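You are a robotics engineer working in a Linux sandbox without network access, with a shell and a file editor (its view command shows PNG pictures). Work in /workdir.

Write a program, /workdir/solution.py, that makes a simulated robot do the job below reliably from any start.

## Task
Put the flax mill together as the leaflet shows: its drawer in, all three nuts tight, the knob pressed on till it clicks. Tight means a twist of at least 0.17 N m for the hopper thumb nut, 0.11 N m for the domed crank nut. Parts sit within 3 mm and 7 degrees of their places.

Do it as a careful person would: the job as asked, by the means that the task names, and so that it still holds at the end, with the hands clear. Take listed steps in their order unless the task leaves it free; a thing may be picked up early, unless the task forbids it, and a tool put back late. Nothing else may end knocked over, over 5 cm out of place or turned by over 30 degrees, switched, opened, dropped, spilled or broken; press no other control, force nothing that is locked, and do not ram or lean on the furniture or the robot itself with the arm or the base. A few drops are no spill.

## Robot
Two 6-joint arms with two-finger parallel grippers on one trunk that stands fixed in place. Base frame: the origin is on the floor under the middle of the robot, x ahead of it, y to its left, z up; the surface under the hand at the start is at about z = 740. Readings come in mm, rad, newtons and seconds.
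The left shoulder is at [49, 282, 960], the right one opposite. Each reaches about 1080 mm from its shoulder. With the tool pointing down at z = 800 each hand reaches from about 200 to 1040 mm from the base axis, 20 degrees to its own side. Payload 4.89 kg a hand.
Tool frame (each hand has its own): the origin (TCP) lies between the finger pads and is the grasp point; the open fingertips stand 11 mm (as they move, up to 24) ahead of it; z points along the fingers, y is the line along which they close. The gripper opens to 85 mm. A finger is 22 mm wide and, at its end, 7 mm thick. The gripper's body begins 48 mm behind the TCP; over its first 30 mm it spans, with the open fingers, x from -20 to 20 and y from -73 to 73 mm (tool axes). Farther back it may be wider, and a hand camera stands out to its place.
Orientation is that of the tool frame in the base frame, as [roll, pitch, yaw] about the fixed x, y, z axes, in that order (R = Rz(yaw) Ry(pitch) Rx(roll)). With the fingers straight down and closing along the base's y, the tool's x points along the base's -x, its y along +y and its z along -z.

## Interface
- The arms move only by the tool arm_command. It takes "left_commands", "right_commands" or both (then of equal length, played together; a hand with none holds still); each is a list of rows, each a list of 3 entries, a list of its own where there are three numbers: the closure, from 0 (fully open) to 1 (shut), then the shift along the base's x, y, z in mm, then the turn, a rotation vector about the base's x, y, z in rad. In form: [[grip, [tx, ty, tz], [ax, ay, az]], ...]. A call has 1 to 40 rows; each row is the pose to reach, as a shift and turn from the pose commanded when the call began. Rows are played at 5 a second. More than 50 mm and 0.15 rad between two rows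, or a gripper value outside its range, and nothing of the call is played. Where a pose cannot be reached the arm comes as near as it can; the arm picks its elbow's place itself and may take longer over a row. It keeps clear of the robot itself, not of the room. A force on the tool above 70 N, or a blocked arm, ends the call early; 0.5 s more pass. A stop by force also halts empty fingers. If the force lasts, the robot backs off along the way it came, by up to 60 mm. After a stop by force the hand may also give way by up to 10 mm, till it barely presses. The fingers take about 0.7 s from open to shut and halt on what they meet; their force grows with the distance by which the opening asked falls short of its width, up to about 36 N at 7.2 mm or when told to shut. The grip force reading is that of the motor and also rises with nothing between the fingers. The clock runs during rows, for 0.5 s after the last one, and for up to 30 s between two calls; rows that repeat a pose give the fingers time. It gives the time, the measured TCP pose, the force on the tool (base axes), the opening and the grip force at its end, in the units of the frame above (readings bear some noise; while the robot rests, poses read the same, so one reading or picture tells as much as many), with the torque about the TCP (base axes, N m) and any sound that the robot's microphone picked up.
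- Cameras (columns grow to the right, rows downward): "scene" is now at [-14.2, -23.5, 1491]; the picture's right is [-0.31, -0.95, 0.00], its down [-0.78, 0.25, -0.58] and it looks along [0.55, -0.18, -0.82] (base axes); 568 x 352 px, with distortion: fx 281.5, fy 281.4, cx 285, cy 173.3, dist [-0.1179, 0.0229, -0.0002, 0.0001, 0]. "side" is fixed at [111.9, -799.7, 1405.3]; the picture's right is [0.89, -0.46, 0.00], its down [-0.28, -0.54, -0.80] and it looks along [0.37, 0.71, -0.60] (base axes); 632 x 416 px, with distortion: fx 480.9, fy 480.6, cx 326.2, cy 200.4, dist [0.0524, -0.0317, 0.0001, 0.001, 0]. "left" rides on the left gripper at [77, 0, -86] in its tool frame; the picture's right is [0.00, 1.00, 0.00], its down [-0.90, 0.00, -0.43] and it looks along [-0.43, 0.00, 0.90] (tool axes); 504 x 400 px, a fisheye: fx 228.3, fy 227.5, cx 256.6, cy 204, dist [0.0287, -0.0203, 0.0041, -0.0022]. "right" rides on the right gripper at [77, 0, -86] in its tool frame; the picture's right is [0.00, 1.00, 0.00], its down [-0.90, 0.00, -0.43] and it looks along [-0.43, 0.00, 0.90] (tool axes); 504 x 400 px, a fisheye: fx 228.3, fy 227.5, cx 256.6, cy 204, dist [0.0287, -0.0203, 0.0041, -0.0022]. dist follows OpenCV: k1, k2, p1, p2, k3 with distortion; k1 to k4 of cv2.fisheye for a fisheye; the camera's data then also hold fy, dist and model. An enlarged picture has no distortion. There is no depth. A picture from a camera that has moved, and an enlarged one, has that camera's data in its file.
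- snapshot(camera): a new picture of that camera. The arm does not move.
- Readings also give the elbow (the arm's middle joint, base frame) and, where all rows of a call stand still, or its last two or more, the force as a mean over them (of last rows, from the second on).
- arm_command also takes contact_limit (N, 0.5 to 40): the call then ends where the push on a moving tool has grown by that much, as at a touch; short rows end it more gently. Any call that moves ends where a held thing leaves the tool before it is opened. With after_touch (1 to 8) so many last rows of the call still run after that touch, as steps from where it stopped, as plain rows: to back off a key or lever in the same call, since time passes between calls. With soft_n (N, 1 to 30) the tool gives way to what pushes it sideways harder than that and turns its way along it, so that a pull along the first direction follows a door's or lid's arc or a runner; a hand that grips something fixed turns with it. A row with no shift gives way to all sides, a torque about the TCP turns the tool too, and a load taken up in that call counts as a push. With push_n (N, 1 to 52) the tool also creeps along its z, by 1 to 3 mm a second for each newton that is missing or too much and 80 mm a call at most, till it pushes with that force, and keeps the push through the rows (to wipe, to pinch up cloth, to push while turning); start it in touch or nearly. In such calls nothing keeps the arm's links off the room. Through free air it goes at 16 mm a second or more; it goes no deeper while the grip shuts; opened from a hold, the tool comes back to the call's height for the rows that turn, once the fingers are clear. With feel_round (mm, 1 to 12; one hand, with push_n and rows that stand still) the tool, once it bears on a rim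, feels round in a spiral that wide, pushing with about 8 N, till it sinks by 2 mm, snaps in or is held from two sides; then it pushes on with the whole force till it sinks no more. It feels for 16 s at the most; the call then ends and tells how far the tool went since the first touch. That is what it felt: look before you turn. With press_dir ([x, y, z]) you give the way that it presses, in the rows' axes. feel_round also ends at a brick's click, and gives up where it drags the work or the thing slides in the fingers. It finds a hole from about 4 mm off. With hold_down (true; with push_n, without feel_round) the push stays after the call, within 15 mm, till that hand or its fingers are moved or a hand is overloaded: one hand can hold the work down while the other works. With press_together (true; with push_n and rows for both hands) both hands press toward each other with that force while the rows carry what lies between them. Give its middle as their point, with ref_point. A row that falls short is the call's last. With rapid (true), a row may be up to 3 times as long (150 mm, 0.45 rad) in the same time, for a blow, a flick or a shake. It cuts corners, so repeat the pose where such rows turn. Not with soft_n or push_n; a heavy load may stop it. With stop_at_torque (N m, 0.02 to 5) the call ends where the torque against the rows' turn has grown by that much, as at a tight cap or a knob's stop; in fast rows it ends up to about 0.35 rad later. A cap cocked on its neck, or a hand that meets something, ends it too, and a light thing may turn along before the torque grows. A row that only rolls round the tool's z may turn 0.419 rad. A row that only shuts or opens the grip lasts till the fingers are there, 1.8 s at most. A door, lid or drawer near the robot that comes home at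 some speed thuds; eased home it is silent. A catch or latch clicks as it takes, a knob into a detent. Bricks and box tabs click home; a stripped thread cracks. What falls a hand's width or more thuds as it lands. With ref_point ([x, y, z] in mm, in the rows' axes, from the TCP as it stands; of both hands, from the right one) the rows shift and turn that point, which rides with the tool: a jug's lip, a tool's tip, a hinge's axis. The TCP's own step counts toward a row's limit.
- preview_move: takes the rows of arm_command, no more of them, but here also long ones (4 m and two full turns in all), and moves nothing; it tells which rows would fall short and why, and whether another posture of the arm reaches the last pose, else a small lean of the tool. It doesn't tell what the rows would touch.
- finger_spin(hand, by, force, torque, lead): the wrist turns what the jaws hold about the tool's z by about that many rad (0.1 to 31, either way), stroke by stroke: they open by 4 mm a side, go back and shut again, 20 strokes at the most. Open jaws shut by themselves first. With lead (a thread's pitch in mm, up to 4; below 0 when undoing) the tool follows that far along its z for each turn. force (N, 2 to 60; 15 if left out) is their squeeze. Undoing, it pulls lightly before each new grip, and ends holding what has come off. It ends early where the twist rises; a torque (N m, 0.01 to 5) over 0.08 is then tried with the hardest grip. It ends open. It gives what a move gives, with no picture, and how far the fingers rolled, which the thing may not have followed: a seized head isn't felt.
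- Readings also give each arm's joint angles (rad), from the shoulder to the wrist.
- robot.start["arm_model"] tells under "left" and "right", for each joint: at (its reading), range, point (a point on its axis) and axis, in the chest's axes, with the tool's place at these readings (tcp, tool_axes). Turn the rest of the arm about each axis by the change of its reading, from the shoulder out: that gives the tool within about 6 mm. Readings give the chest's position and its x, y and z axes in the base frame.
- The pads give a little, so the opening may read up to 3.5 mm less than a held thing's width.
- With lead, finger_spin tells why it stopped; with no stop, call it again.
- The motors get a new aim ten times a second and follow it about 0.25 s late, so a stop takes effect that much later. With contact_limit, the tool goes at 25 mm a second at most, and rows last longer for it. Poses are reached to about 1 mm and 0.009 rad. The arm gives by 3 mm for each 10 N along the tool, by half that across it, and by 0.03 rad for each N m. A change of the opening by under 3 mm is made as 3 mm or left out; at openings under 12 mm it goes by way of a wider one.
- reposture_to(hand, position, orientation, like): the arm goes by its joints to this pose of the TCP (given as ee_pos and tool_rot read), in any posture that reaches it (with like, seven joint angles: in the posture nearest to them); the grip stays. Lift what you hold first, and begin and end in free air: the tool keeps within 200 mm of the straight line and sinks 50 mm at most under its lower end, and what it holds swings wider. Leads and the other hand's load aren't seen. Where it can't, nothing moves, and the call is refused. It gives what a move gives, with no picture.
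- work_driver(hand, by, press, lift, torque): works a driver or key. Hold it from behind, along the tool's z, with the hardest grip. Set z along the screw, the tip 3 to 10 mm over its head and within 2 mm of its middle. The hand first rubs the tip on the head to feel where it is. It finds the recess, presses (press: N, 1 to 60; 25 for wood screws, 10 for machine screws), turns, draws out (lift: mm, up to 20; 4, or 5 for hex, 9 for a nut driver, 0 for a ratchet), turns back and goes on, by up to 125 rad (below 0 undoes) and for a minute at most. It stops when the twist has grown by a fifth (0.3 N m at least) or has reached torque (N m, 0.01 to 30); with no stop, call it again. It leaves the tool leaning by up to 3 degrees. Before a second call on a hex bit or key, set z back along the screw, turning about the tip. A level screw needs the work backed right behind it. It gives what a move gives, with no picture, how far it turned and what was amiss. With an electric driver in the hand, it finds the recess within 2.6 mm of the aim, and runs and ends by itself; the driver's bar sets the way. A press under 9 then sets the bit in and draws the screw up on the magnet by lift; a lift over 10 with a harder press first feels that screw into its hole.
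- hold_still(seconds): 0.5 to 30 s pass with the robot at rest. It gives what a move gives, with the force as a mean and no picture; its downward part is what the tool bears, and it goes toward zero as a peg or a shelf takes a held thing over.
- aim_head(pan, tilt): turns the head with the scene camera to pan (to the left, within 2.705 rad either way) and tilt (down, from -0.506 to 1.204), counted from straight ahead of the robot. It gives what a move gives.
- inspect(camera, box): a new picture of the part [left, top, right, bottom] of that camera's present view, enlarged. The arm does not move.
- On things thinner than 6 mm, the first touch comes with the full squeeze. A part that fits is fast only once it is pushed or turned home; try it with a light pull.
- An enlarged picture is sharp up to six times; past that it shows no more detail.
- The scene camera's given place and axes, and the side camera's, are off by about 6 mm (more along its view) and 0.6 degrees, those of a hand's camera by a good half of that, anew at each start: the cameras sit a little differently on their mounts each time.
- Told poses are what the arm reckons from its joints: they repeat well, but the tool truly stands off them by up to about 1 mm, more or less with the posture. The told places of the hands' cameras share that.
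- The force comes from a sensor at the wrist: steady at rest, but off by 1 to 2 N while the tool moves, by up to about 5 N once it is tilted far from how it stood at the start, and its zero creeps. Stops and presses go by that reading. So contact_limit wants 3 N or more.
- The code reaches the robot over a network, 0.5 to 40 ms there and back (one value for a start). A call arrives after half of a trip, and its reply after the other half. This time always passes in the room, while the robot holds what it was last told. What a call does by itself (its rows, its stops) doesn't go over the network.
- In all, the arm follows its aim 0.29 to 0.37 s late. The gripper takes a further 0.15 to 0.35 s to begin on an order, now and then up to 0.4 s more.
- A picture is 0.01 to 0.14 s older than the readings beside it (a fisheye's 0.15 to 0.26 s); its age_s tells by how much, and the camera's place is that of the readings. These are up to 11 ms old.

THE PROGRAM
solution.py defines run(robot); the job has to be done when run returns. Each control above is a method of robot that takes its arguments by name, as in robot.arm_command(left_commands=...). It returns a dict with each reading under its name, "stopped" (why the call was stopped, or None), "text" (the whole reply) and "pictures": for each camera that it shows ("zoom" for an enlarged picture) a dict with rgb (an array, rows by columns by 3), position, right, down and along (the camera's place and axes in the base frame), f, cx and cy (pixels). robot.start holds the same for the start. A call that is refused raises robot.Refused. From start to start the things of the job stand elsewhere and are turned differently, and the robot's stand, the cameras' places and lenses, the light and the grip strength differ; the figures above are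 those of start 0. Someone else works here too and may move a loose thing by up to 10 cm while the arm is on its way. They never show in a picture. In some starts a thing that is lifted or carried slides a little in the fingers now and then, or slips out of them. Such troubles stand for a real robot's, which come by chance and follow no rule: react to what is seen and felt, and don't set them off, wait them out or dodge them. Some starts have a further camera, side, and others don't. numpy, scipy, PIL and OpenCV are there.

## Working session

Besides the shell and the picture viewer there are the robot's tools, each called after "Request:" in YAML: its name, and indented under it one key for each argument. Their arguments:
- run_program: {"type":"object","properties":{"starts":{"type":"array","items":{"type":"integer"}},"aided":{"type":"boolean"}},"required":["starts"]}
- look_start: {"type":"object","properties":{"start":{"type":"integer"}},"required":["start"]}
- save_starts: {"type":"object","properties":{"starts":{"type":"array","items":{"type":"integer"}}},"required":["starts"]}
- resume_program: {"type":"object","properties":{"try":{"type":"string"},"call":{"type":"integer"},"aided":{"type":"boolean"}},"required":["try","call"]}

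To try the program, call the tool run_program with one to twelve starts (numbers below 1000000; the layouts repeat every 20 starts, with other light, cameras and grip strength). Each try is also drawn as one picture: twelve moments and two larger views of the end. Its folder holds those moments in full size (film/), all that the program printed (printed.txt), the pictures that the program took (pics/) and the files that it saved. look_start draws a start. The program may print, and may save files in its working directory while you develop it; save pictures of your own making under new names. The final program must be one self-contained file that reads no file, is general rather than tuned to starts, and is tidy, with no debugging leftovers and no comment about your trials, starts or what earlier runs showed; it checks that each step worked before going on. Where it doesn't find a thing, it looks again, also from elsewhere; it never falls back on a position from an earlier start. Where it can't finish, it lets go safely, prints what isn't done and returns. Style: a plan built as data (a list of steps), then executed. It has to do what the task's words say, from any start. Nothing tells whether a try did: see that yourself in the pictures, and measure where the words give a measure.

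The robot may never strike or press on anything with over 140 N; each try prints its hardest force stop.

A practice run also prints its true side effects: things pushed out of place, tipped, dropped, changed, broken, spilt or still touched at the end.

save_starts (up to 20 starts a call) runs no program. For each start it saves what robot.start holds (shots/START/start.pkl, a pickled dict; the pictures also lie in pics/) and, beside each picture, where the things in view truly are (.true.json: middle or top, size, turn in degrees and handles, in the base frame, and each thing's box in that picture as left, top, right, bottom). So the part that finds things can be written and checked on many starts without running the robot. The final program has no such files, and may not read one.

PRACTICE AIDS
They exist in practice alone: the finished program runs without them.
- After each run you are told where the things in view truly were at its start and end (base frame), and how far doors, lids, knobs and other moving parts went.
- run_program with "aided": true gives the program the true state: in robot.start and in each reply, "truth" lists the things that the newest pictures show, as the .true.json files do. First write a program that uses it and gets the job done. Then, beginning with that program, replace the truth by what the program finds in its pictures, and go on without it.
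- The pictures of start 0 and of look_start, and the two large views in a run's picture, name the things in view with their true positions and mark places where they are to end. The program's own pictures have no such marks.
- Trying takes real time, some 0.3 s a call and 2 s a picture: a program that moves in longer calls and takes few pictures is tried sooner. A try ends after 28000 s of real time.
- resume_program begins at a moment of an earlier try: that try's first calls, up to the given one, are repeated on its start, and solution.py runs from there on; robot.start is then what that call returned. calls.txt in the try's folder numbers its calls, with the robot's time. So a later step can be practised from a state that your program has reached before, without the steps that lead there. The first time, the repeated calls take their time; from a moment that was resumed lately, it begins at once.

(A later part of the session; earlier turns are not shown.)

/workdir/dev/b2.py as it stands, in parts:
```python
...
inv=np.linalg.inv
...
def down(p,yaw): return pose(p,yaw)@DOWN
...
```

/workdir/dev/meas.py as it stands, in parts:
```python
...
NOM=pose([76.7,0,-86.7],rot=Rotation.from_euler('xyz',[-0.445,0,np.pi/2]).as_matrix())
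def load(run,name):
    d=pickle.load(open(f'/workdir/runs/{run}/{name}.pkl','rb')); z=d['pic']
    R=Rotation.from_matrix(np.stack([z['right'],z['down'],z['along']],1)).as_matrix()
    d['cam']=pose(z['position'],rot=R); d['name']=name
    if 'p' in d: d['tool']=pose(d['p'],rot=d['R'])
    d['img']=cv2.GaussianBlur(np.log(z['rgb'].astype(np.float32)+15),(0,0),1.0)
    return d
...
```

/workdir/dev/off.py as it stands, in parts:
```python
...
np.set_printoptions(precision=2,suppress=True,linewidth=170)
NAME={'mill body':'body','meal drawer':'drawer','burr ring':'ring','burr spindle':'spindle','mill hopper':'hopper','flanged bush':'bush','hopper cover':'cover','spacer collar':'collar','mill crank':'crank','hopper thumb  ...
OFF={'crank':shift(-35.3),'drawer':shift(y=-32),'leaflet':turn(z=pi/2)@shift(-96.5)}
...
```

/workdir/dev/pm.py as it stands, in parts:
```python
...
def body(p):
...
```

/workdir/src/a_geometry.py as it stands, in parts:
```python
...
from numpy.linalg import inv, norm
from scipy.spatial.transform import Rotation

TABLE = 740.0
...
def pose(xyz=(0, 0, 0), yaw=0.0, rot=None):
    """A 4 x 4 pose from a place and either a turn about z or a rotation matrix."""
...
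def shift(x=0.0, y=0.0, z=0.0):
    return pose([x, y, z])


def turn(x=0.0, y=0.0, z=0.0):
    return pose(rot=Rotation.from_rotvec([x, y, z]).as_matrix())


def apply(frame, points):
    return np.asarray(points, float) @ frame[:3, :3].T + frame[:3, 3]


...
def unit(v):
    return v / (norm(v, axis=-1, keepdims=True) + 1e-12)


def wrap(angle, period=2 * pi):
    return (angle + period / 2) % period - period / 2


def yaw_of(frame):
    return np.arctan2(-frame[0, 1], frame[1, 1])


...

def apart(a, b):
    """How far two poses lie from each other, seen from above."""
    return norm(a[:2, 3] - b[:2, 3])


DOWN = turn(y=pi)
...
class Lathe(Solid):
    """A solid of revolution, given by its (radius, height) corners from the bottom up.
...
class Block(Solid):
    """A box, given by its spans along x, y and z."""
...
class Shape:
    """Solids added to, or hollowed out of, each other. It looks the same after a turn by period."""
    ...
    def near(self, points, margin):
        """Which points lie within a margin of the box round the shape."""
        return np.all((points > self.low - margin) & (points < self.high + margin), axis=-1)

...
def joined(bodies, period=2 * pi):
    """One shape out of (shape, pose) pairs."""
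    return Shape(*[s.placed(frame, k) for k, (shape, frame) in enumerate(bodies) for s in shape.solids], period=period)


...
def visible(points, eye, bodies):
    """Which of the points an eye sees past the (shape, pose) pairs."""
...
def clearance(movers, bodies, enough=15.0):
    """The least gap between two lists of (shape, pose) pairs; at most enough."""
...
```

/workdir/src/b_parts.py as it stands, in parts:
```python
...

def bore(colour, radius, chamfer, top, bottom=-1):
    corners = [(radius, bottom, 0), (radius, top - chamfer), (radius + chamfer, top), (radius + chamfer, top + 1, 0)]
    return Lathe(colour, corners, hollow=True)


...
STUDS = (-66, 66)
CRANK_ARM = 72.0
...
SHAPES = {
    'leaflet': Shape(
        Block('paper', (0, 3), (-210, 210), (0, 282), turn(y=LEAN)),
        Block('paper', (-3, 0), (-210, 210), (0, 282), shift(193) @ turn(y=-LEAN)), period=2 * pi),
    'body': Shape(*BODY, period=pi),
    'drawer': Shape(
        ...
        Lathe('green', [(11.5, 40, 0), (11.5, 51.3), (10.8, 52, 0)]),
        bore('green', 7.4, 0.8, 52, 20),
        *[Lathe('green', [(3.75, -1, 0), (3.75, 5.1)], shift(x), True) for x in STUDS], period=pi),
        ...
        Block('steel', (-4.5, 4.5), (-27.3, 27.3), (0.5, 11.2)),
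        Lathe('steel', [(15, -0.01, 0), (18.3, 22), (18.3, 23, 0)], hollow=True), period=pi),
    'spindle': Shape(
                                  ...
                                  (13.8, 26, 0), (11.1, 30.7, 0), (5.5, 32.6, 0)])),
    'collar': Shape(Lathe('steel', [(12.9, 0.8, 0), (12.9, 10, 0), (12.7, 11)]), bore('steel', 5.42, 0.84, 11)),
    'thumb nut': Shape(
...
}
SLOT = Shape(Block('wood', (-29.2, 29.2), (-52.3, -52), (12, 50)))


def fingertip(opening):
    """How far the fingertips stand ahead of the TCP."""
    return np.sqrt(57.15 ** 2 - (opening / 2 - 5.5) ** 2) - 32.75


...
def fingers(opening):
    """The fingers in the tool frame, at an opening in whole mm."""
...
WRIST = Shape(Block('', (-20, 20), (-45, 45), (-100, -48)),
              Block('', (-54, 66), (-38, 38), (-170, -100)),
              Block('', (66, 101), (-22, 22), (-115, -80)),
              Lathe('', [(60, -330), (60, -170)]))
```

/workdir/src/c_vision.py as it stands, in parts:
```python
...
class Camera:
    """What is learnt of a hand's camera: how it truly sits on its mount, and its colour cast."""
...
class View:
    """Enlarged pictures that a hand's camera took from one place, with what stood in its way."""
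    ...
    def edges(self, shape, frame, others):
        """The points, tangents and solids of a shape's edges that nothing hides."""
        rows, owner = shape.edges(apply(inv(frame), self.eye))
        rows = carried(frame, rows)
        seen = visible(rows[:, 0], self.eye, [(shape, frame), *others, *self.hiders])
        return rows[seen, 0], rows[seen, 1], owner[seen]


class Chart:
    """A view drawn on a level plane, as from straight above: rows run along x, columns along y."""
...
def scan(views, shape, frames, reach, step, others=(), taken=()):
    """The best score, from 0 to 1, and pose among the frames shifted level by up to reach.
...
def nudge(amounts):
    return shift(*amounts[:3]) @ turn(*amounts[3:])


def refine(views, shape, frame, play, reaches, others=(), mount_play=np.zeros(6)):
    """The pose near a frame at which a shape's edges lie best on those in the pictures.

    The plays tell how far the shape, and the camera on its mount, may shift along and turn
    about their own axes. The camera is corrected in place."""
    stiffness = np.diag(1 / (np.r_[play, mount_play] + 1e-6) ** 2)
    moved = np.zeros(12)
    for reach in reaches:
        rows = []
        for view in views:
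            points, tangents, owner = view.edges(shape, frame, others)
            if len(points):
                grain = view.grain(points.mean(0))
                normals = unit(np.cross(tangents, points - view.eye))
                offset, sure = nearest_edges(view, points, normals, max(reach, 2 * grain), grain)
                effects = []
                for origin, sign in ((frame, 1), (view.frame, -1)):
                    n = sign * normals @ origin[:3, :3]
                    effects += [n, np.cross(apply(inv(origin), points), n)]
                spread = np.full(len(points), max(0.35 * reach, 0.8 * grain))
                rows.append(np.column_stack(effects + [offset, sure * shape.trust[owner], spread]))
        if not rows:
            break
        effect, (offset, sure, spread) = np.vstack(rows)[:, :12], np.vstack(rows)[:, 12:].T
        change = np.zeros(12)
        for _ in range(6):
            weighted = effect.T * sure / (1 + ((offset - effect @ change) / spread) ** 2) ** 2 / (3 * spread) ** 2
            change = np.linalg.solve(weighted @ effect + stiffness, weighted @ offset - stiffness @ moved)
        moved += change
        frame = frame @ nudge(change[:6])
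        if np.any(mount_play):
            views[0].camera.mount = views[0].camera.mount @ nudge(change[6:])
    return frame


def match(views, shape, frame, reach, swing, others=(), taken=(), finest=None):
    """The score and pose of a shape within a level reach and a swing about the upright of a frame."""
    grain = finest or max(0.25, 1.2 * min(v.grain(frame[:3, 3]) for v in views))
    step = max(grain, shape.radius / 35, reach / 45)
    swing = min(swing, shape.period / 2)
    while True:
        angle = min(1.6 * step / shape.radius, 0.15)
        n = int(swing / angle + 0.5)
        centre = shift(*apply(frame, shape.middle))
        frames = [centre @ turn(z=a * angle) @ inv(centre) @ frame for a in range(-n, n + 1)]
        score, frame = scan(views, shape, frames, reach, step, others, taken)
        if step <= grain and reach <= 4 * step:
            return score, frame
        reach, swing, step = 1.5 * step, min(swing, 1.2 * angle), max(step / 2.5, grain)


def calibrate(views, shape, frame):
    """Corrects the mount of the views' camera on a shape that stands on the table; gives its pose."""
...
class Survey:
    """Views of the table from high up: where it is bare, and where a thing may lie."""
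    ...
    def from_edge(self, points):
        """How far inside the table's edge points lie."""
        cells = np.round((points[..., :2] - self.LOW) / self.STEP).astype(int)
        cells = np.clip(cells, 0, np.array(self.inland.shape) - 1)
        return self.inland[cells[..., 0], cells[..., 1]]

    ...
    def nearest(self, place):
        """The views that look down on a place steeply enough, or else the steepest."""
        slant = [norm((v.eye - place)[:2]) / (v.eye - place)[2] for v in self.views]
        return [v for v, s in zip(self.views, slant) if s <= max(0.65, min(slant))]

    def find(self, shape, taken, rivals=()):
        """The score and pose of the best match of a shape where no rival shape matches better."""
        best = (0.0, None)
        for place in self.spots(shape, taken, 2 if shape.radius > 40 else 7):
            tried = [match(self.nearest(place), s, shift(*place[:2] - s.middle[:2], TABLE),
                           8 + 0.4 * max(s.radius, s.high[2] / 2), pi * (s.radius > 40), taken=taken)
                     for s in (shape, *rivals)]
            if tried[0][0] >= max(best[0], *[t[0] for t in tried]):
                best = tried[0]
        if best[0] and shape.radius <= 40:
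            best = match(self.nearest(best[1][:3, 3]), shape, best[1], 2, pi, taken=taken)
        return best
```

View /workdir/pics/close.png

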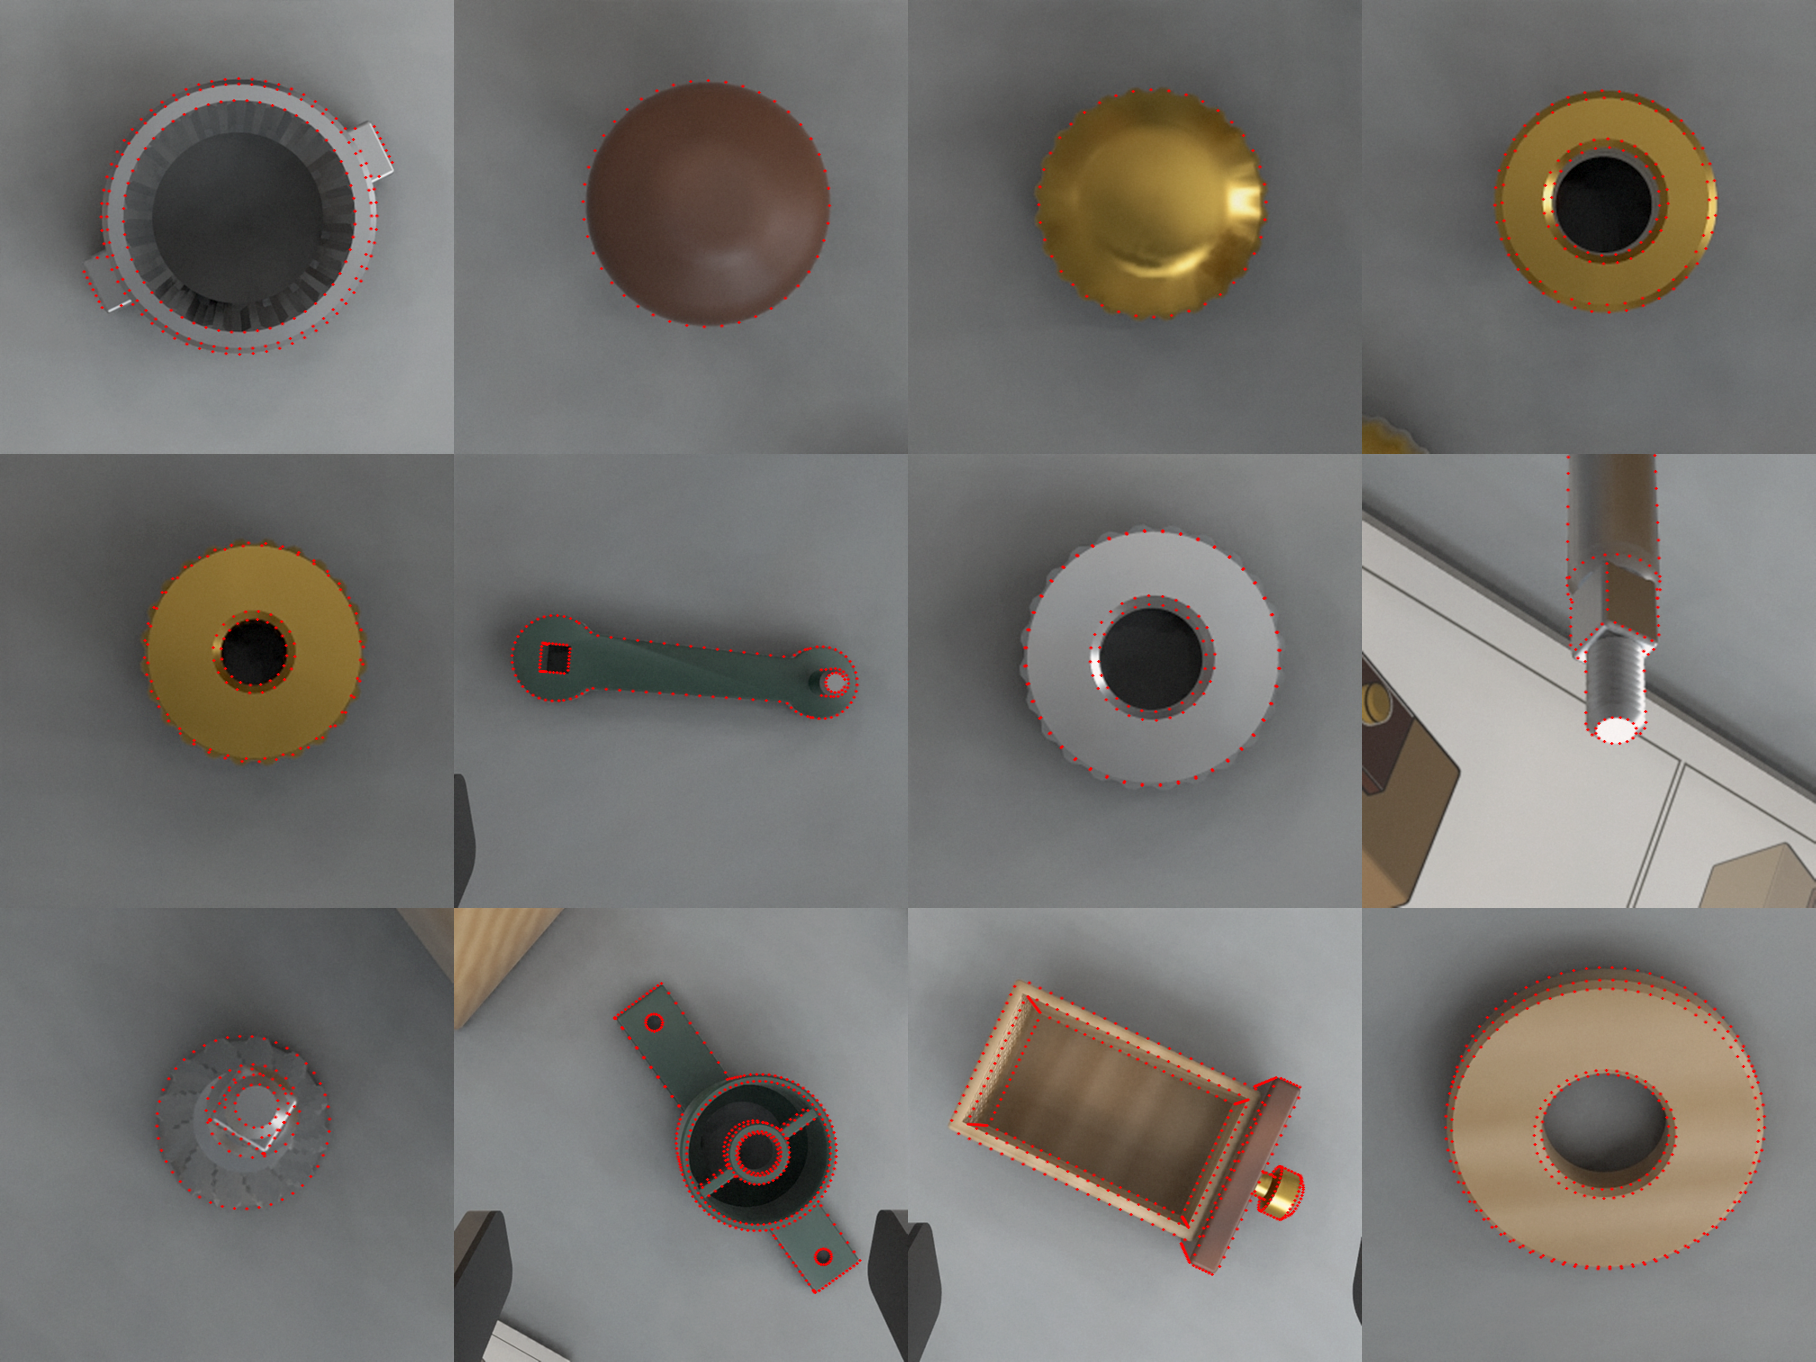

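```bash
cd /workdir && python3 - <<'EOF'
import pickle,numpy as np
np.set_printoptions(precision=2,suppress=True,linewidth=170)
for s in range(0,20,1):
    st=pickle.load(open(f'shots/{s}/start.pkl','rb'))
    print(s,np.array(st['left_ee_pos']),np.array(st['left_tool_rot']),np.array(st['right_ee_pos']),np.array(st['right_tool_rot']),list(st['pictures']),st['pictures']['left']['rgb'].shape[:2],st['pictures']['left']['f'])
m=st['arm_model']['left']; print(type(m)); print(str(m)[:900]); print(st['chest position'])
EOF
cat dev/e7.py | cut -c1-260; grep -h "heard\|stopped\|touch" runs/01[156]_start3/printed.txt | cut -c1-330 | head -8
```

```text
0 [ 693.5  234.4 1019.9] [-3.14  0.    3.14] [ 493.1 -337.4 1092.1] [3.14 0.   3.14] ['scene', 'right', 'left', 'side'] (400, 504) 228.3
1 [ 579.7  306.6 1037.7] [3.14 0.   3.14] [ 527.1 -191.3 1031.8] [-3.14  0.   -3.14] ['scene', 'right', 'left', 'side'] (400, 504) 228.3
2 [ 514.3  222.5 1090.8] [3.14 0.   3.14] [ 534.1 -169.1 1081.4] [-3.14  0.   -3.14] ['scene', 'right', 'left', 'side'] (400, 504) 228.3
3 [ 556.9   61.3 1029.3] [ 3.14  0.   -3.14] [ 583.2 -456.6 1115.6] [3.14 0.   3.14] ['scene', 'right', 'left', 'side'] (400, 504) 228.3
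4 [ 668.2  276.4 1063.6] [3.14 0.   3.14] [ 600.1 -282.3 1101.2] [-3.14  0.    3.14] ['scene', 'right', 'left', 'side'] (400, 504) 228.3
5 [ 577.8  162.5 1044.4] [-3.14  0.   -3.14] [ 578.3 -210.6 1063.9] [ 3.14  0.   -3.14] ['scene', 'right', 'left', 'side'] (400, 504) 228.3
6 [ 541.8  142.1 1073.3] [-3.14  0.   -3.14] [ 598.6 -352.  1053.9] [3.14 0.   3.14] ['scene', 'right', 'left', 'side'] (400, 504) 228.3
7 [ 617.7  142.7 1071.9] [-3.14  0.   -3.14] [ 563.5 -312.7 1092.7] [-3.14  0.   -3.14] ['scene', 'right', 'left', 'side'] (400, 504) 228.3
8 [ 551.7   98.6 1107.2] [-3.14  0.   -3.14] [ 534.7 -322.7 1047. ] [-3.14  0.    3.14] ['scene', 'right', 'left', 'side'] (400, 504) 228.3
9 [ 646.3  286.7 1043.5] [-3.14  0.    3.14] [ 522.2 -203.6 1069.7] [ 3.14 -0.   -3.14] ['scene', 'right', 'left', 'side'] (400, 504) 228.3
10 [ 630.8  208.2 1017.2] [-3.14  0.   -3.14] [ 614.  -297.5 1046.7] [3.14 0.   3.14] ['scene', 'right', 'left', 'side'] (400, 504) 228.3
11 [ 707.9  373.7 1037.3] [3.14 0.   3.14] [ 538.5 -157.3 1112.7] [-3.14  0.   -3.14] ['scene', 'right', 'left', 'side'] (400, 504) 228.3
12 [ 511.6  229.8 1107.7] [ 3.14  0.   -3.14] [ 661.4 -324.6 1101. ] [-3.14 -0.   -3.14] ['scene', 'right', 'left', 'side'] (400, 504) 228.3
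13 [ 595.7  255.8 1076.7] [-3.14  0.   -3.14] [ 688.6 -308.6 1056.8] [-3.14  0.    3.14] ['scene', 'right', 'left', 'side'] (400, 504) 228.3
14 [ 517.   320.4 1024.1] [-3.14  0.   -3.14] [ 521.4 -205.3 1070.2] [3.14 0.   3.14] ['scene', 'right', 'left', 'side'] (400, 504) 228.3
15 [ 532.9  173.6 1096.6] [ 3.14 -0.    3.14] [ 620.1 -300.2 1054.3] [3.14 0.   3.14] ['scene', 'right', 'left', 'side'] (400, 504) 228.3
16 [ 601.9  353.3 1063.7] [ 3.14  0.   -3.14] [ 593.2 -231.2 1065.4] [ 3.14 -0.    3.14] ['scene', 'right', 'left', 'side'] (400, 504) 228.3
17 [ 567.8  194.  1041.5] [ 3.14  0.   -3.14] [ 608.8 -271.8 1020.5] [-3.14  0.   -3.14] ['scene', 'right', 'left', 'side'] (400, 504) 228.3
18 [ 554.1   84.8 1107.6] [-3.14  0.   -3.14] [ 661.3 -462.  1069.1] [ 3.14  0.   -3.14] ['scene', 'right', 'left', 'side'] (400, 504) 228.3
19 [ 592.4  303.8 1115.3] [3.14 0.   3.14] [ 539.6 -153.  1016.4] [-3.14  0.    3.14] ['scene', 'right', 'left', 'side'] (400, 504) 228.3
<class 'dict'>
{'at': [-0.03368, 0.08709, 0.0, 1.5509, 1.63834, 1.57045, -0.03368], 'range': [[-2.96706, 2.96706], [-1.65806, 1.95477], [0.0, 0.0], [0.03491, 2.86234], [-1.15192, 4.76475], [-2.96706, 2.96706], [-3.05433, 3.05433]], 'point': [[60.0, 420.0, 0.0], [64.7, 282.1, 0.0], [64.7, 282.1, 0.0], [97.2, 414.2, 423.4], [488.1, 427.4, 397.1], [492.4, 300.5, 397.1], [592.4, 303.8, 297.1]], 'axis': [[0.0, 0.0, -1.0], [-0.0337, 0.9994, 0.0], [0.0, 0.0, 0.0], [-0.0337, 0.9994, 0.0], [0.0337, -0.9994, 0.0], [0.9994, 0.0337, 0.0003], [-0.0003, 0.0003, 1.0]], 'slides': [False, False, False, False, False, False, False], 'tcp': [592.4, 303.8, 155.1], 'tool_axes': [[-1.0, 0.0, -0.0003], [0.0, 1.0, -0.0003], [0.0003, -0.0003, -1.0]]}
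[-0.0, 0.0, 960.2]
def run(robot):
    note(robot.start); L,R=Hand(robot,'left'),Hand(robot,'right'); H=R
    p=H.tool[:3,3].copy(); y0=np.radians(83); a=0.83
    H.move(down(p,y0+a),w=29,tag='start')
    shut,opn=1-14/85,1-29/85
    pitch=1.0
    for call in range(9):
        rows=[]; z=0
        for k in range(4):
            rows.append([shut,[0,0,z],[0,0,0]])
            for i in range(1,5): z-=pitch*2*a/4/6.283; rows.append([shut,[0,0,z],[0,0,-2*a*i/4]])
            rows.append([opn,[0,0,z],[0,0,-2*a]])
            for i in range(3,-1,-1): rows.append([opn,[0,0,z],[0,0,-2*a*i/4]])
        t0=time.time(); r=robot.arm_command(right_commands=rows,stop_at_torque=0.1); H.take(r); H.show('call %d %.0fs'%(call,time.time()-t0)); H.zoom('s%d'%call,60); tell('hopper thumb nut')
        if r['stopped']: break
    H.aim=H.tool.copy(); H.grip=shut if H.open<25 else opn
    tell('mill body')
    for i in range(3):
        r=robot.hold_still(seconds=0.5); H.take(r); H.show('still')
down         t=117.6 [596.9 -66.9 897.2] yaw -0.0 tilt [-0.11  0.21] open 22.0 G 44.6 F [0.4 0.  0.4] T [0. 0. 0.] ["stopped in row 2 (right hand): the force on the tool changed by as much as was asked; the commanded pose now lies on the row's line, as far along as the tool got"]
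down         t=135.8 [597.3 -66.6 901.8] yaw 0.1 tilt [0.23 0.03] open 57.7 G 44.8 F [-0.1 -0.7 -0.2] T [ 0.1  -0.03 -0.01] ["stopped in row 1 (right hand): the force on the tool changed by as much as was asked; the commanded pose now lies on the row's line, as far along as the tool got"]
down         t=152.8 [596.6 -67.2 907.8] yaw 0.1 tilt [-0.17 -0.38] open 26.2 G 44.2 F [ 0.3 -0.1  0.3] T [ 0.03 -0.02  0.  ] ["stopped in row 1 (right hand): the force on the tool changed by as much as was asked; the commanded pose now lies on the row's line, as far along as the tool got"]
down         t=173.8 [594.4 -93.1 918.1] yaw -97.0 tilt [0.12 0.22] open 13.6 G 45.4 F [ 0.4 -0.1  1. ] T [0.03 0.05 0.  ] ["stopped in row 1 (right hand): the force on the tool changed by as much as was asked; the commanded pose now lies on the row's line, as far along as the tool got"]
down         t=193.4 [597.3 -66.9 935.3] yaw 0.1 tilt [0.57 0.02] open 23.4 G 45.0 F [ 0.7 -0.4  0.3] T [ 0.03 -0.03 -0.02] ["stopped in row 1 (right hand): the force on the tool changed by as much as was asked; the commanded pose now lies on the row's line, as far along as the tool got"]
down         t=300.7 [ 562.1 -130.2  946.4] yaw -0.5 tilt [-0.29 -0.2 ] open 27.6 G 44.8 F [-0.6 -1.5  0.6] T [-0.05 -0.01 -0.01] ["stopped in row 1 (right hand): the force on the tool changed by as much as was asked; the commanded pose now lies on the row's line, as far along as the tool got"]
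touch        t=320.9 [ 552.8 -133.1  950. ] yaw -33.1 tilt [-0.24  0.05] open 0.0 G 36.5 F [ 0.5 -0.8  0.4] T [ 0.07  0.04 -0.01] ["stopped in row 1 (right hand): the force on the tool changed by as much as was asked; the commanded pose now lies on the row's line, as far along as the tool got"]
[ 552.4 -134.9  943.5] [-3.9 -6.5 15.4] ['heard: snap']
```

```bash
cd /workdir/src && python3 - <<'EOF'
s=open('b_parts.py').read()
s=s.replace("""def bore(colour, radius, chamfer, top, bottom=-1):
    corners = [(radius, bottom, 0), (radius, top - chamfer), (radius + chamfer, top), (radius + chamfer, top + 1, 0)]
    return Lathe(colour, corners, hollow=True)
""","""def bore(colour, radius, chamfer, top, bottom=0.5):
    return Lathe(colour, [(radius, bottom - 1, 0), (radius, bottom + 0.02), (radius, top - chamfer),
                          (radius + chamfer, top), (radius + chamfer, top + 1, 0)], hollow=True)
""").replace("bore('green', 7.4, 0.8, 52, 20)","bore('green', 7.4, 0.8, 52, 40)").replace("(12.9, 0.8, 0)","(12.9, 0.5, 0)")
s=s.replace("Lathe('steel', [(15, -0.01, 0), (18.3, 22), (18.3, 23, 0)], hollow=True)","Lathe('steel', [(15, -1, 0), (15, 0.52), (18.3, 22), (18.3, 23, 0)], hollow=True)")
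s=s.replace("""SLOT = Shape(Block('wood', (-29.2, 29.2), (-52.3, -52), (12, 50)))
""","""SLOT = Shape(Block('wood', (-29.2, 29.2), (-52.3, -52), (12, 50)))
LANE = Shape(Block('', (-36, 36), (-177, -53), (10, 60)),
             Block('', (-52, 52), (-148, -60), (20, 60)),
             Block('', (-72, 72), (-156, -60), (58, 140)))
BRASS = ('thumb nut', 'bush', 'domed nut')
""")
s+='''EYE = np.array([77.0, 0.0, -86.0])


@dataclass(frozen=True)
class Grip:
    """How a part is held from above: the fingertips' height on it, its width there, the ways in
    which the fingers may close (0 is along its y) and the point between them."""
    tips: float
    width: float
    yaws: tuple = tuple(np.arange(24) * pi / 12)
    at: tuple = (0, 0)

    def tools(self):
        return [pose([*self.at, self.tips + fingertip(self.width)], yaw) @ DOWN for yaw in self.yaws]


GRIPS = {
    'body': Grip(70, 32.3, (0, pi), (0, 35.9)),
    'drawer': Grip(10, 56, (-pi / 2, pi / 2), (0, 14)),
    'ring': Grip(13.5, 42.3),
    'spindle': Grip(85.5, 6.6, tuple(np.arange(4) * pi / 2)),
    'hopper': Grip(34, 56, (0, pi)),
    'thumb nut': Grip(4.5, 22.4),
    'bush': Grip(11.5, 22),
    'cover': Grip(1.8, 57.7),
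    'collar': Grip(2, 26.2),
    'crank': Grip(1.5, 13.6, (0, pi), (26, 0)),
    'domed nut': Grip(3, 23.6),
    'knob': Grip(14, 27.6),
}


@dataclass(eq=False)
class Thing:
    kind: str
    frame: np.ndarray = None
    fitted: bool = False

    @property
    def shape(self):
        return SHAPES[self.kind]

    @property
    def middle(self):
        return apply(self.frame, self.shape.middle)

    @property
    def top(self):
        return apply(self.frame, self.shape.points)[:, 2].max()
'''
open('b_parts.py','w').write(s)
s=open('c_vision.py').read()
s=s.replace("def refine(views, shape, frame, play, reaches, others=(), mount_play=np.zeros(6)):","def refine(views, shape, frame, play, reaches, others=(), pivot=None, mount_play=np.zeros(6)):")
s=s.replace("""    The plays tell how far the shape, and the camera on its mount, may shift along and turn
    about their own axes. The camera is corrected in place.\"\"\"
""","""    The plays tell how far the shape, and the camera on its mount, may shift along and turn about
    their axes; the shape's are those of the pivot, if given. The camera is corrected in place.\"\"\"
    pivot = frame if pivot is None else pivot
    offside = inv(pivot) @ frame
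""")
s=s.replace("for origin, sign in ((frame, 1), (view.frame, -1)):","for origin, sign in ((pivot, 1), (view.frame, -1)):")
s=s.replace("        frame = frame @ nudge(change[:6])\n","        pivot = pivot @ nudge(change[:6])\n        frame = pivot @ offside\n")
open('c_vision.py','w').write(s)
EOF
cat > d_hand.py <<'EOF'


# ---------------------------------------------------------------- a hand

class Trouble(Exception):
    """Something went wrong that another attempt may mend."""


class Hand:
    ROW_SHIFT, ROW_TURN, ROW_ROLL, ROWS = 48.0, 0.145, 0.41, 40
    WRIST_RANGE, WRIST_OFFSET, REACH = 2.95, 134.0, 860.0

    def __init__(self, robot, side):
        self.robot, self.side, self.sign = robot, side, 1 if side == 'left' else -1
        self.base = np.array(robot.start['arm_model'][side]['point'][0][:2], float)
        self.lens = robot.start['pictures'][side]
        self.camera = Camera()
        self.load, self.hold, self.closure = None, None, 0.0
        self.read(robot.start)

    def read(self, reply):
        def reading(name):
            return np.array(reply[f'{self.side}_{name}'], float)

        self.tool = pose(reading('ee_pos'), rot=Rotation.from_euler('xyz', reading('tool_rot')).as_matrix())
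        self.opening, self.force, self.torque = float(reading('opening')), reading('ft_force'), reading('torque')
        self.stopped, self.text = reply['stopped'], reply['text']

    def distance(self, place):
        return norm(place[:2] - self.base)

    def heading(self, tool):
        """The yaw of a hand at this place whose last joint stands in the middle of its range."""
        x, y = tool[:2, 3] - self.base
        return np.arctan2(y, x) + self.sign * np.arcsin(min(self.WRIST_OFFSET / np.hypot(x, y), 1))

    def wrist(self, tool):
        return wrap(yaw_of(tool) - self.heading(tool))

    def can_turn_to(self, tool):
        return abs(self.wrist(tool)) < self.WRIST_RANGE

    def bodies(self, tool, opening=None):
        """The (shape, pose) pairs of the hand at a pose, with its load unless an opening is given."""
        if opening is None and self.load:
            return self.bodies(tool, self.opening) + [(self.load.shape, tool @ self.hold)]
        return [(fingers(round(self.opening if opening is None else opening)), tool), (WRIST, tool)]

    def lowest(self, tool):
        return min(apply(frame, shape.points)[:, 2].min() for shape, frame in self.bodies(tool))

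    def way(self, start, end):
        """Poses a row apart along a straight line, the wrist turning within its range."""
        swing = self.wrist(end) - self.wrist(start) + wrap(self.heading(end) - self.heading(start))
        lean = Rotation.from_matrix((turn(z=-swing) @ end)[:3, :3] @ start[:3, :3].T).as_rotvec()
        run = (end - start)[:3, 3]
        n = int(max(norm(run) / self.ROW_SHIFT, (abs(swing) + norm(lean)) / self.ROW_TURN)) + 1
        return [pose(start[:3, 3] + t * run, rot=(turn(z=t * swing) @ turn(*t * lean) @ start)[:3, :3])
                for t in np.arange(1, n + 1) / n]

    def play(self, rows, **options):
        """Plays (closure, pose) rows until they end or are stopped; tells whether they were stopped."""
        for k in range(0, len(rows), self.ROWS):
            back = self.tool[:3, :3].T
            commands = [[float(closure), (tool - self.tool)[:3, 3].tolist(),
                         Rotation.from_matrix(tool[:3, :3] @ back).as_rotvec().tolist()]
                        for closure, tool in rows[k:k + self.ROWS]]
            self.read(self.robot.arm_command(**{f'{self.side}_commands': commands}, **options))
            self.closure = commands[-1][0]
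            if self.stopped:
                break
        if self.load:
            self.load.frame = self.tool @ self.hold
        return bool(self.stopped)

    def move(self, *poses, opening=None, rest=0, **options):
        """Goes through the poses; tells whether a limit among the options stopped the hand."""
        path = []
        for start, end in zip([self.tool, *poses], poses):
            path += path[-1:] + self.way(start, end)
        closure = self.closure if opening is None else 1 - min(opening, 85) / 85
        stopped = self.play([(closure, tool) for tool in path + path[-1:] * rest], **options)
        if self.load and not self.grips(self.load.kind):
            lost, self.load = self.load, None
            raise Trouble(f'the {lost.kind} has left the fingers')
        if not options:
            miss = inv(self.tool) @ poses[-1]
            if stopped or norm(miss[:3, 3]) > 4 or Rotation.from_matrix(miss[:3, :3]).magnitude() > 0.05:
                raise Trouble(f'the {self.side} hand did not get there: {self.stopped or "out of reach"}')
        return stopped

    def rise(self, height, **options):
        return self.move(shift(z=height) @ self.tool, **options)

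    def open(self, opening):
        self.load = None
        self.play([(1 - min(opening, 85) / 85, self.tool)])

    def grips(self, kind):
        return -2.5 < self.opening - GRIPS[kind].width < 3.5

    def pictures(self, boxes, with_load=True):
        shots = [self.robot.inspect(camera=self.side, box=[int(b) for b in box])['pictures']['zoom'] for box in boxes]
        hiders = self.bodies(self.tool)
        return View(self.camera, shots, hiders[:1] + hiders[2:] * with_load)

    def look(self, centre, radius, with_load=True):
        """An enlarged view of what lies within a radius of a point."""
        x, y, z = apply(inv(self.tool @ LENS @ self.camera.mount), centre)
        f, size = self.lens['f'], np.array(self.lens['rgb'].shape[1::-1])
        half = np.clip(f * np.arctan(radius / norm([x, y, z])), 42, 150)
        pixel = f * np.arctan2(np.hypot(x, y), z) * unit(np.array([x, y])) + [self.lens['cx'], self.lens['cy']]
        pixel = np.clip(pixel, half, size - half)
        return self.pictures([np.r_[pixel - half, pixel + half]], with_load)
EOF
sed -i "s/^EYE = np.array(\[77.0, 0.0, -86.0\])/LENS = shift(77, 0, -86) @ turn(z=pi \/ 2) @ turn(x=-0.445)/" b_parts.py
cat > e_bench.py <<'EOF'


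# ---------------------------------------------------------------- finding, fetching and carrying

SPARE = 14.0
SEEN = 0.25
FINE = (0.8, 0.5, 0.4, 0.3)


class Bench:
    """The two hands and what is known of the things on the table."""

    TILES = [(u, v, u + 140, v + 140) for u in (126, 246) for v in (0, 120)]

    def __init__(self, robot):
        self.hands = [Hand(robot, 'left'), Hand(robot, 'right')]
        self.things = {kind: Thing(kind) for kind in SHAPES}
        self.things['second thumb nut'] = Thing('thumb nut')
        self.leaflet, self.body = self.things['leaflet'], self.things['body']
        self.body.fitted = True
        self.survey = None

    def bodies(self, *but):
        """The (shape, pose) pairs of the things that stand in a known place."""
        but = [*but, *(hand.load for hand in self.hands)]
        return [(t.shape, t.frame) for t in self.things.values() if t.frame is not None and t not in but]

    def loose(self):
        return [t for t in self.things.values() if not t.fitted and t is not self.leaflet]

    def fitted(self):
        return [t for t in self.things.values() if t.fitted]

    def mill(self):
        """The shape of the body with all that is on it so far, in the body's frame."""
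        fitted = self.fitted()
        if len(fitted) == 1:
            return self.body.shape
        return joined([(t.shape, inv(self.body.frame) @ t.frame) for t in fitted])

    def mill_is_at(self, frame):
        change = frame @ inv(self.body.frame)
        for thing in self.fitted():
            thing.frame = change @ thing.frame

    def other(self, hand):
        return self.hands[hand is self.hands[0]]

    def hand_for(self, *places):
        return min(self.hands, key=lambda hand: max(hand.distance(p) for p in places))

    # ---- moving

    def above(self, hand, tool):
        """A pose lifted till the hand and its load are over all the parts."""
        top = max([TABLE + 104] + [t.top for t in self.fitted() if t.frame is not None])
        return shift(z=max(0, top + 15 - hand.lowest(tool))) @ tool

    def travel(self, hand, goal, opening=None, rest=2):
        """Goes up, across and down to a goal."""
        start, end = self.above(hand, hand.tool), self.above(hand, goal)
        obstacles = [(self.leaflet.shape, self.leaflet.frame)] if self.leaflet.frame is not None else []
        for extra in range(0, 241, 30):
            ends = [shift(z=extra) @ start, shift(z=extra) @ end]
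            if all(clearance(hand.bodies(tool), obstacles) > 10 for tool in hand.way(*ends)[:-1]):
                break
        else:
            raise Trouble('there is no way past the leaflet')
        corners = [c for c, near in zip(ends, (hand.tool, goal)) if abs((c - near)[2, 3]) > 2]
        hand.move(*corners, goal, opening=opening, rest=rest)

    def park(self, hand):
        place = pose([400, 430 * hand.sign, TABLE + 350]) @ DOWN
        if apart(hand.tool, place) > 20:
            self.travel(hand, place, rest=0)

    def use(self, hand):
        self.park(self.other(hand))
        return hand

    # ---- surveying

    def overlook(self, x=520, y=240):
        """A view of the table by each hand."""
        stations = [pose([x, y * hand.sign, TABLE + 450]) @ DOWN for hand in self.hands]
        for hand, station in sorted(zip(self.hands, stations), key=lambda pair: abs(pair[0].tool[1, 3])):
            hand.move(shift(z=(station - hand.tool)[2, 3] * 0.6) @ hand.tool, station, opening=85, rest=2)
        views = [hand.pictures(self.TILES) for hand in self.hands]
        for view in views:
            chart = Chart(view, view.eye[:2] - [120, 220], view.eye[:2] + [220, 220], TABLE, 4)
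            view.camera.cast = view.camera.cast + np.median(chart.hues[chart.known], 0)
        return views

    def find_mill(self, views):
        self.survey = Survey(views)
        score, frame = match(views, self.leaflet.shape, shift(700, 0, TABLE), 250, 0.45, finest=2.5)
        self.leaflet.frame = frame if score > 0.15 else None
        taken = [(self.leaflet.shape, frame)] if score > 0.15 else []
        if self.body.frame is None:
            score, frame = self.survey.find(self.body.shape, taken)
            self.body.frame = frame if score > 0.2 else None
        else:
            score, frame = match(views, self.mill(), self.body.frame, 12, 0.1, taken=taken, finest=1.0)
            if score < SEEN:
                score, frame = match(views, self.mill(), self.body.frame, 120, 1.5, taken=taken, finest=1.0)
            if score > 0.2:
                self.mill_is_at(frame)
        return score > 0.2

    def find_parts(self):
        """Finds the loose parts, the large ones first; tells whether all were found."""
        loose = self.loose()
        for thing in loose:
            thing.frame = None
        for thing in loose:
            if thing.kind not in BRASS:
                score, frame = self.survey.find(thing.shape, self.bodies())
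                thing.frame = frame if score > 0.2 else None
        brass = [t for t in loose if t.kind in BRASS]
        spots = self.survey.spots(SHAPES['bush'], self.bodies(), len(brass) + 1) if brass else []
        tried = [[self.survey.test(t.shape, spot, self.bodies()) for spot in spots] for t in brass]
        for k, j in zip(*linear_sum_assignment([[-t[0] for t in row] for row in tried] or np.zeros((0, 0)))):
            brass[k].frame = tried[k][j][1] if tried[k][j][0] > 0.2 else None
        return all(t.frame is not None for t in loose)

    def look_round(self, views=None):
        """Finds everything anew, looking from other places too if something is missing."""
        views = views or self.overlook()
        for station in ((640, 170), (420, 330), None):
            if self.find_mill(views) and self.find_parts() or not station:
                return
            views = views + self.overlook(*station)

    def set_up_camera(self, hand):
        """Calibrates a hand's camera on the body; gives how much like the slot each long side looks."""
        self.use(hand)
        frame, views = self.body.frame, []
        sides = [frame @ pose([0, 0, 135], yaw) @ shift(-60) @ DOWN for yaw in (-pi / 2, pi / 2)]
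        sides = [s if hand.can_turn_to(s) else turn_about(s, -0.3 * np.sign(hand.wrist(s))) for s in sides]
        sides.sort(key=lambda tool: abs(hand.wrist(tool)))
        high = [pose(frame[:3, 3] + [20, y * hand.sign, 330]) @ DOWN for y in (110, -70)]
        for tool in high + sides:
            while clearance(hand.bodies(tool), self.bodies()) < 10:
                tool = shift(z=15) @ tool
            self.travel(hand, tool, opening=85)
            views.append(hand.look(apply(frame, [0, 0, 70]), 115))
        frame = calibrate(views, self.body.shape, frame)
        if min(scan([view], self.body.shape, [frame], 0, 0.7)[0] for view in views) < 0.3:
            hand.camera.mount = np.eye(4)
            raise Trouble('the body does not look the same from all sides')
        self.body.frame = frame
        return np.array([match(views[2:], SLOT, frame @ turn(z=yaw), 0.5, 0, [(self.body.shape, frame)], finest=0.7)[0]
                         for yaw in (0, pi)])

    # ---- looking closely

    def sight(self, hand, thing, reach):
        """Measures where a loose thing stands, and makes sure that it is what it was taken for."""
        shape, others = thing.shape, self.bodies(thing)
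        view = hand.look(thing.middle, max(shape.radius, shape.high[2] * 0.35) + reach + 4)
        swing = pi if shape.radius < 40 else 0.02 * reach
        score, frame = match([view], shape, thing.frame, reach, swing, others)
        if thing.kind in BRASS:
            def merit(other):
                likeness_ = match([view], other.shape, frame, 5, 0, others)[0]
                return likeness_ * len(view.edges(other.shape, frame, others)[0]) ** 0.25

            truly = max([thing] + [t for t in self.loose() if t.kind in BRASS and t.kind != thing.kind], key=merit)
            if truly is not thing and match([view], truly.shape, frame, 5, 0, others)[0] > SEEN:
                thing.frame, truly.frame = truly.frame, frame
                return False
        if score < SEEN:
            raise Trouble(f'the {thing.kind} is not where it was')
        thing.frame = refine([view], shape, frame, (2, 2, 0, 0, 0, 0.1 * bool(shape.period)), FINE, others)
        return True

    def sight_mill(self, hand):
        """Measures where the mill stands; gives the view."""
        mill, frame = self.mill(), self.body.frame
        others = self.bodies(*self.fitted())
        view = hand.look(apply(frame, [0, 0, 0.4 * mill.high[2] + 50]), 95)
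        score, frame = match([view], mill, frame, 8, 0.05, others, finest=0.6)
        if score < SEEN:
            raise Trouble('the mill is not where it was')
        self.mill_is_at(refine([view], mill, frame, (2, 2, 0, 0, 0, 0.03), (1.2, 0.8, 0.6), others))
        return view

    def sight_load(self, hand):
        """Measures how the load sits in the fingers now; gives how far it has slid."""
        thing, before = hand.load, hand.load.frame
        view = hand.look(thing.middle, max(thing.shape.radius, thing.shape.high[2] * 0.4) + 12, with_load=False)
        pads = hand.tool @ shift(z=fingertip(hand.opening) - 5)
        step = max(0.3, thing.shape.radius / 120)
        frame = refine([view], thing.shape, before, (0.5, 0.2, 0.3, 0.002, 0.01, 0.003), FINE, pivot=pads)
        score = scan([view], thing.shape, [frame], 0, step)[0]
        if score < 0.8 * hand.hold_score:
            slid = [pads @ shift(z=z) @ turn(y=a) @ inv(pads) @ before
                    for z in (-2, 0, 2, 4, 6, 9) for a in np.arange(-0.5, 0.51, 0.0625)]
            frame = scan([view], thing.shape, slid, 9, 2 * step)[1]
            frame = refine([view], thing.shape, frame, (2, 1, 2, 0.002, 0.1, 0.01), (1.5, 1) + FINE, pivot=pads)
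            score = scan([view], thing.shape, [frame], 0, step)[0]
            if score < 0.65 * hand.hold_score:
                raise Trouble(f'the {thing.kind} sits askew in the fingers')
        thing.frame, hand.hold = frame, inv(hand.tool) @ frame
        return norm((frame - before)[:3, 3])

    # ---- taking and leaving

    def grasp_for(self, hand, thing, merit=lambda hold: 0):
        """The tool pose and the opening with which a thing is best taken.

        Merit rates the thing's pose in the tool frame for what is to be done with it."""
        grip, others = GRIPS[thing.kind], self.bodies(thing)
        top = apply(thing.frame, [[*grip.at, thing.shape.high[2]]])
        options = []
        for tool in grip.tools():
            hold, tool = inv(tool), thing.frame @ tool
            if hand.can_turn_to(tool):
                for opening in (max(grip.width + SPARE, 26), grip.width + 8)[thing is self.body:]:
                    gap = clearance(hand.bodies(tool, opening), others, 8)
                    if gap > 5:
                        break
                if gap > 1.5:
                    in_view = visible(top, (tool @ LENS)[:3, 3], others)[0]
                    effort = abs(hand.wrist(tool) - hand.wrist(hand.tool)) + abs(hand.wrist(tool))
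                    options.append((gap + 0.3 * opening + 5 * in_view - 0.5 * effort + merit(hold), tool, opening))
        best = max(options, key=lambda option: option[0], default=(-np.inf,))
        return best[1:] if np.isfinite(best[0]) else None

    def pick(self, hand, thing, merit=lambda hold: 0):
        """Takes a loose thing in a hand; tells whether it was the thing that it seemed to be."""
        self.use(hand)
        for reach in (16, 5):
            grasp = self.grasp_for(hand, thing, merit)
            if not grasp:
                raise Trouble(f'there is no room for the fingers at the {thing.kind}')
            tool, opening = grasp
            hover = shift(z=thing.top + 8 - tool[2, 3] + fingertip(opening)) @ tool
            if reach > 5:
                self.travel(hand, self.above(hand, hover) @ shift(-20), opening)
            elif abs(hand.wrist(hover) - hand.wrist(hand.tool)) < 0.15:
                hand.move(hover, opening=opening, rest=2)
            else:
                self.travel(hand, hover, opening)
            if not self.sight(hand, thing, reach):
                return False
        if not thing.shape.period:
            thing.frame = pose(thing.frame[:3, 3], yaw_of(hand.tool))
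        tool = min((thing.frame @ t for t in GRIPS[thing.kind].tools()), key=lambda t: abs(wrap(yaw_of(t) - yaw_of(tool))))
        self.grab(hand, thing, tool)
        view = hand.look(thing.middle, max(thing.shape.radius, thing.shape.high[2] * 0.4) + 12, with_load=False)
        frame = match([view], thing.shape, thing.frame, 3, 0.3 if thing.shape.radius < 20 else 0.04)[1]
        thing.frame = refine([view], thing.shape, frame, (2, 2, 0, 0, 0, 0.05 * bool(thing.shape.period)), FINE)
        hand.hold = inv(hand.tool) @ thing.frame
        hand.hold_score = scan([view], thing.shape, [thing.frame], 0, max(0.3, thing.shape.radius / 120))[0]
        return True

    def grab(self, hand, thing, tool):
        """Comes straight down to a tool pose and shuts the fingers on a thing."""
        over = shift(z=max(0, hand.tool[2, 3] - tool[2, 3] - 4)) @ tool
        if hand.move(over, tool, contact_limit=5) and hand.tool[2, 3] > tool[2, 3] + 2.5:
            raise Trouble(f'the fingers met something on the way down to the {thing.kind}')
        hand.open(0)
        if not hand.grips(thing.kind):
            hand.open(GRIPS[thing.kind].width + SPARE)
            raise Trouble(f'the fingers did not close on the {thing.kind}')
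        hand.load, hand.hold = thing, inv(hand.tool) @ thing.frame

    def release(self, hand, spare=10):
        hand.open(max(hand.opening + spare, 20))

    def free_spot(self, hand, thing, near, keep_clear):
        """An upright pose for a thing on the bare table, as near to a place as there is room."""
        shape = thing.shape
        r = shape.radius + 25
        halo = Shape(Lathe('', [(r, 0), (r, 40), (max(r, 55), 41), (max(r, 70), 140)]))
        places = np.array([(x, y, TABLE) for x in range(280, 760, 20) for y in range(-500, 501, 20)], float)
        places = places[self.survey.from_edge(places) > r + 10]
        obstacles = self.bodies(thing) + keep_clear
        for place in sorted(places, key=lambda p: norm(p[:2] - near[:2])):
            if 300 < hand.distance(place) < hand.REACH - 80 and clearance([(halo, shift(*place))], obstacles, 3) > 2:
                return pose(place, yaw_of(thing.frame)) @ shift(*-shape.middle[:2])
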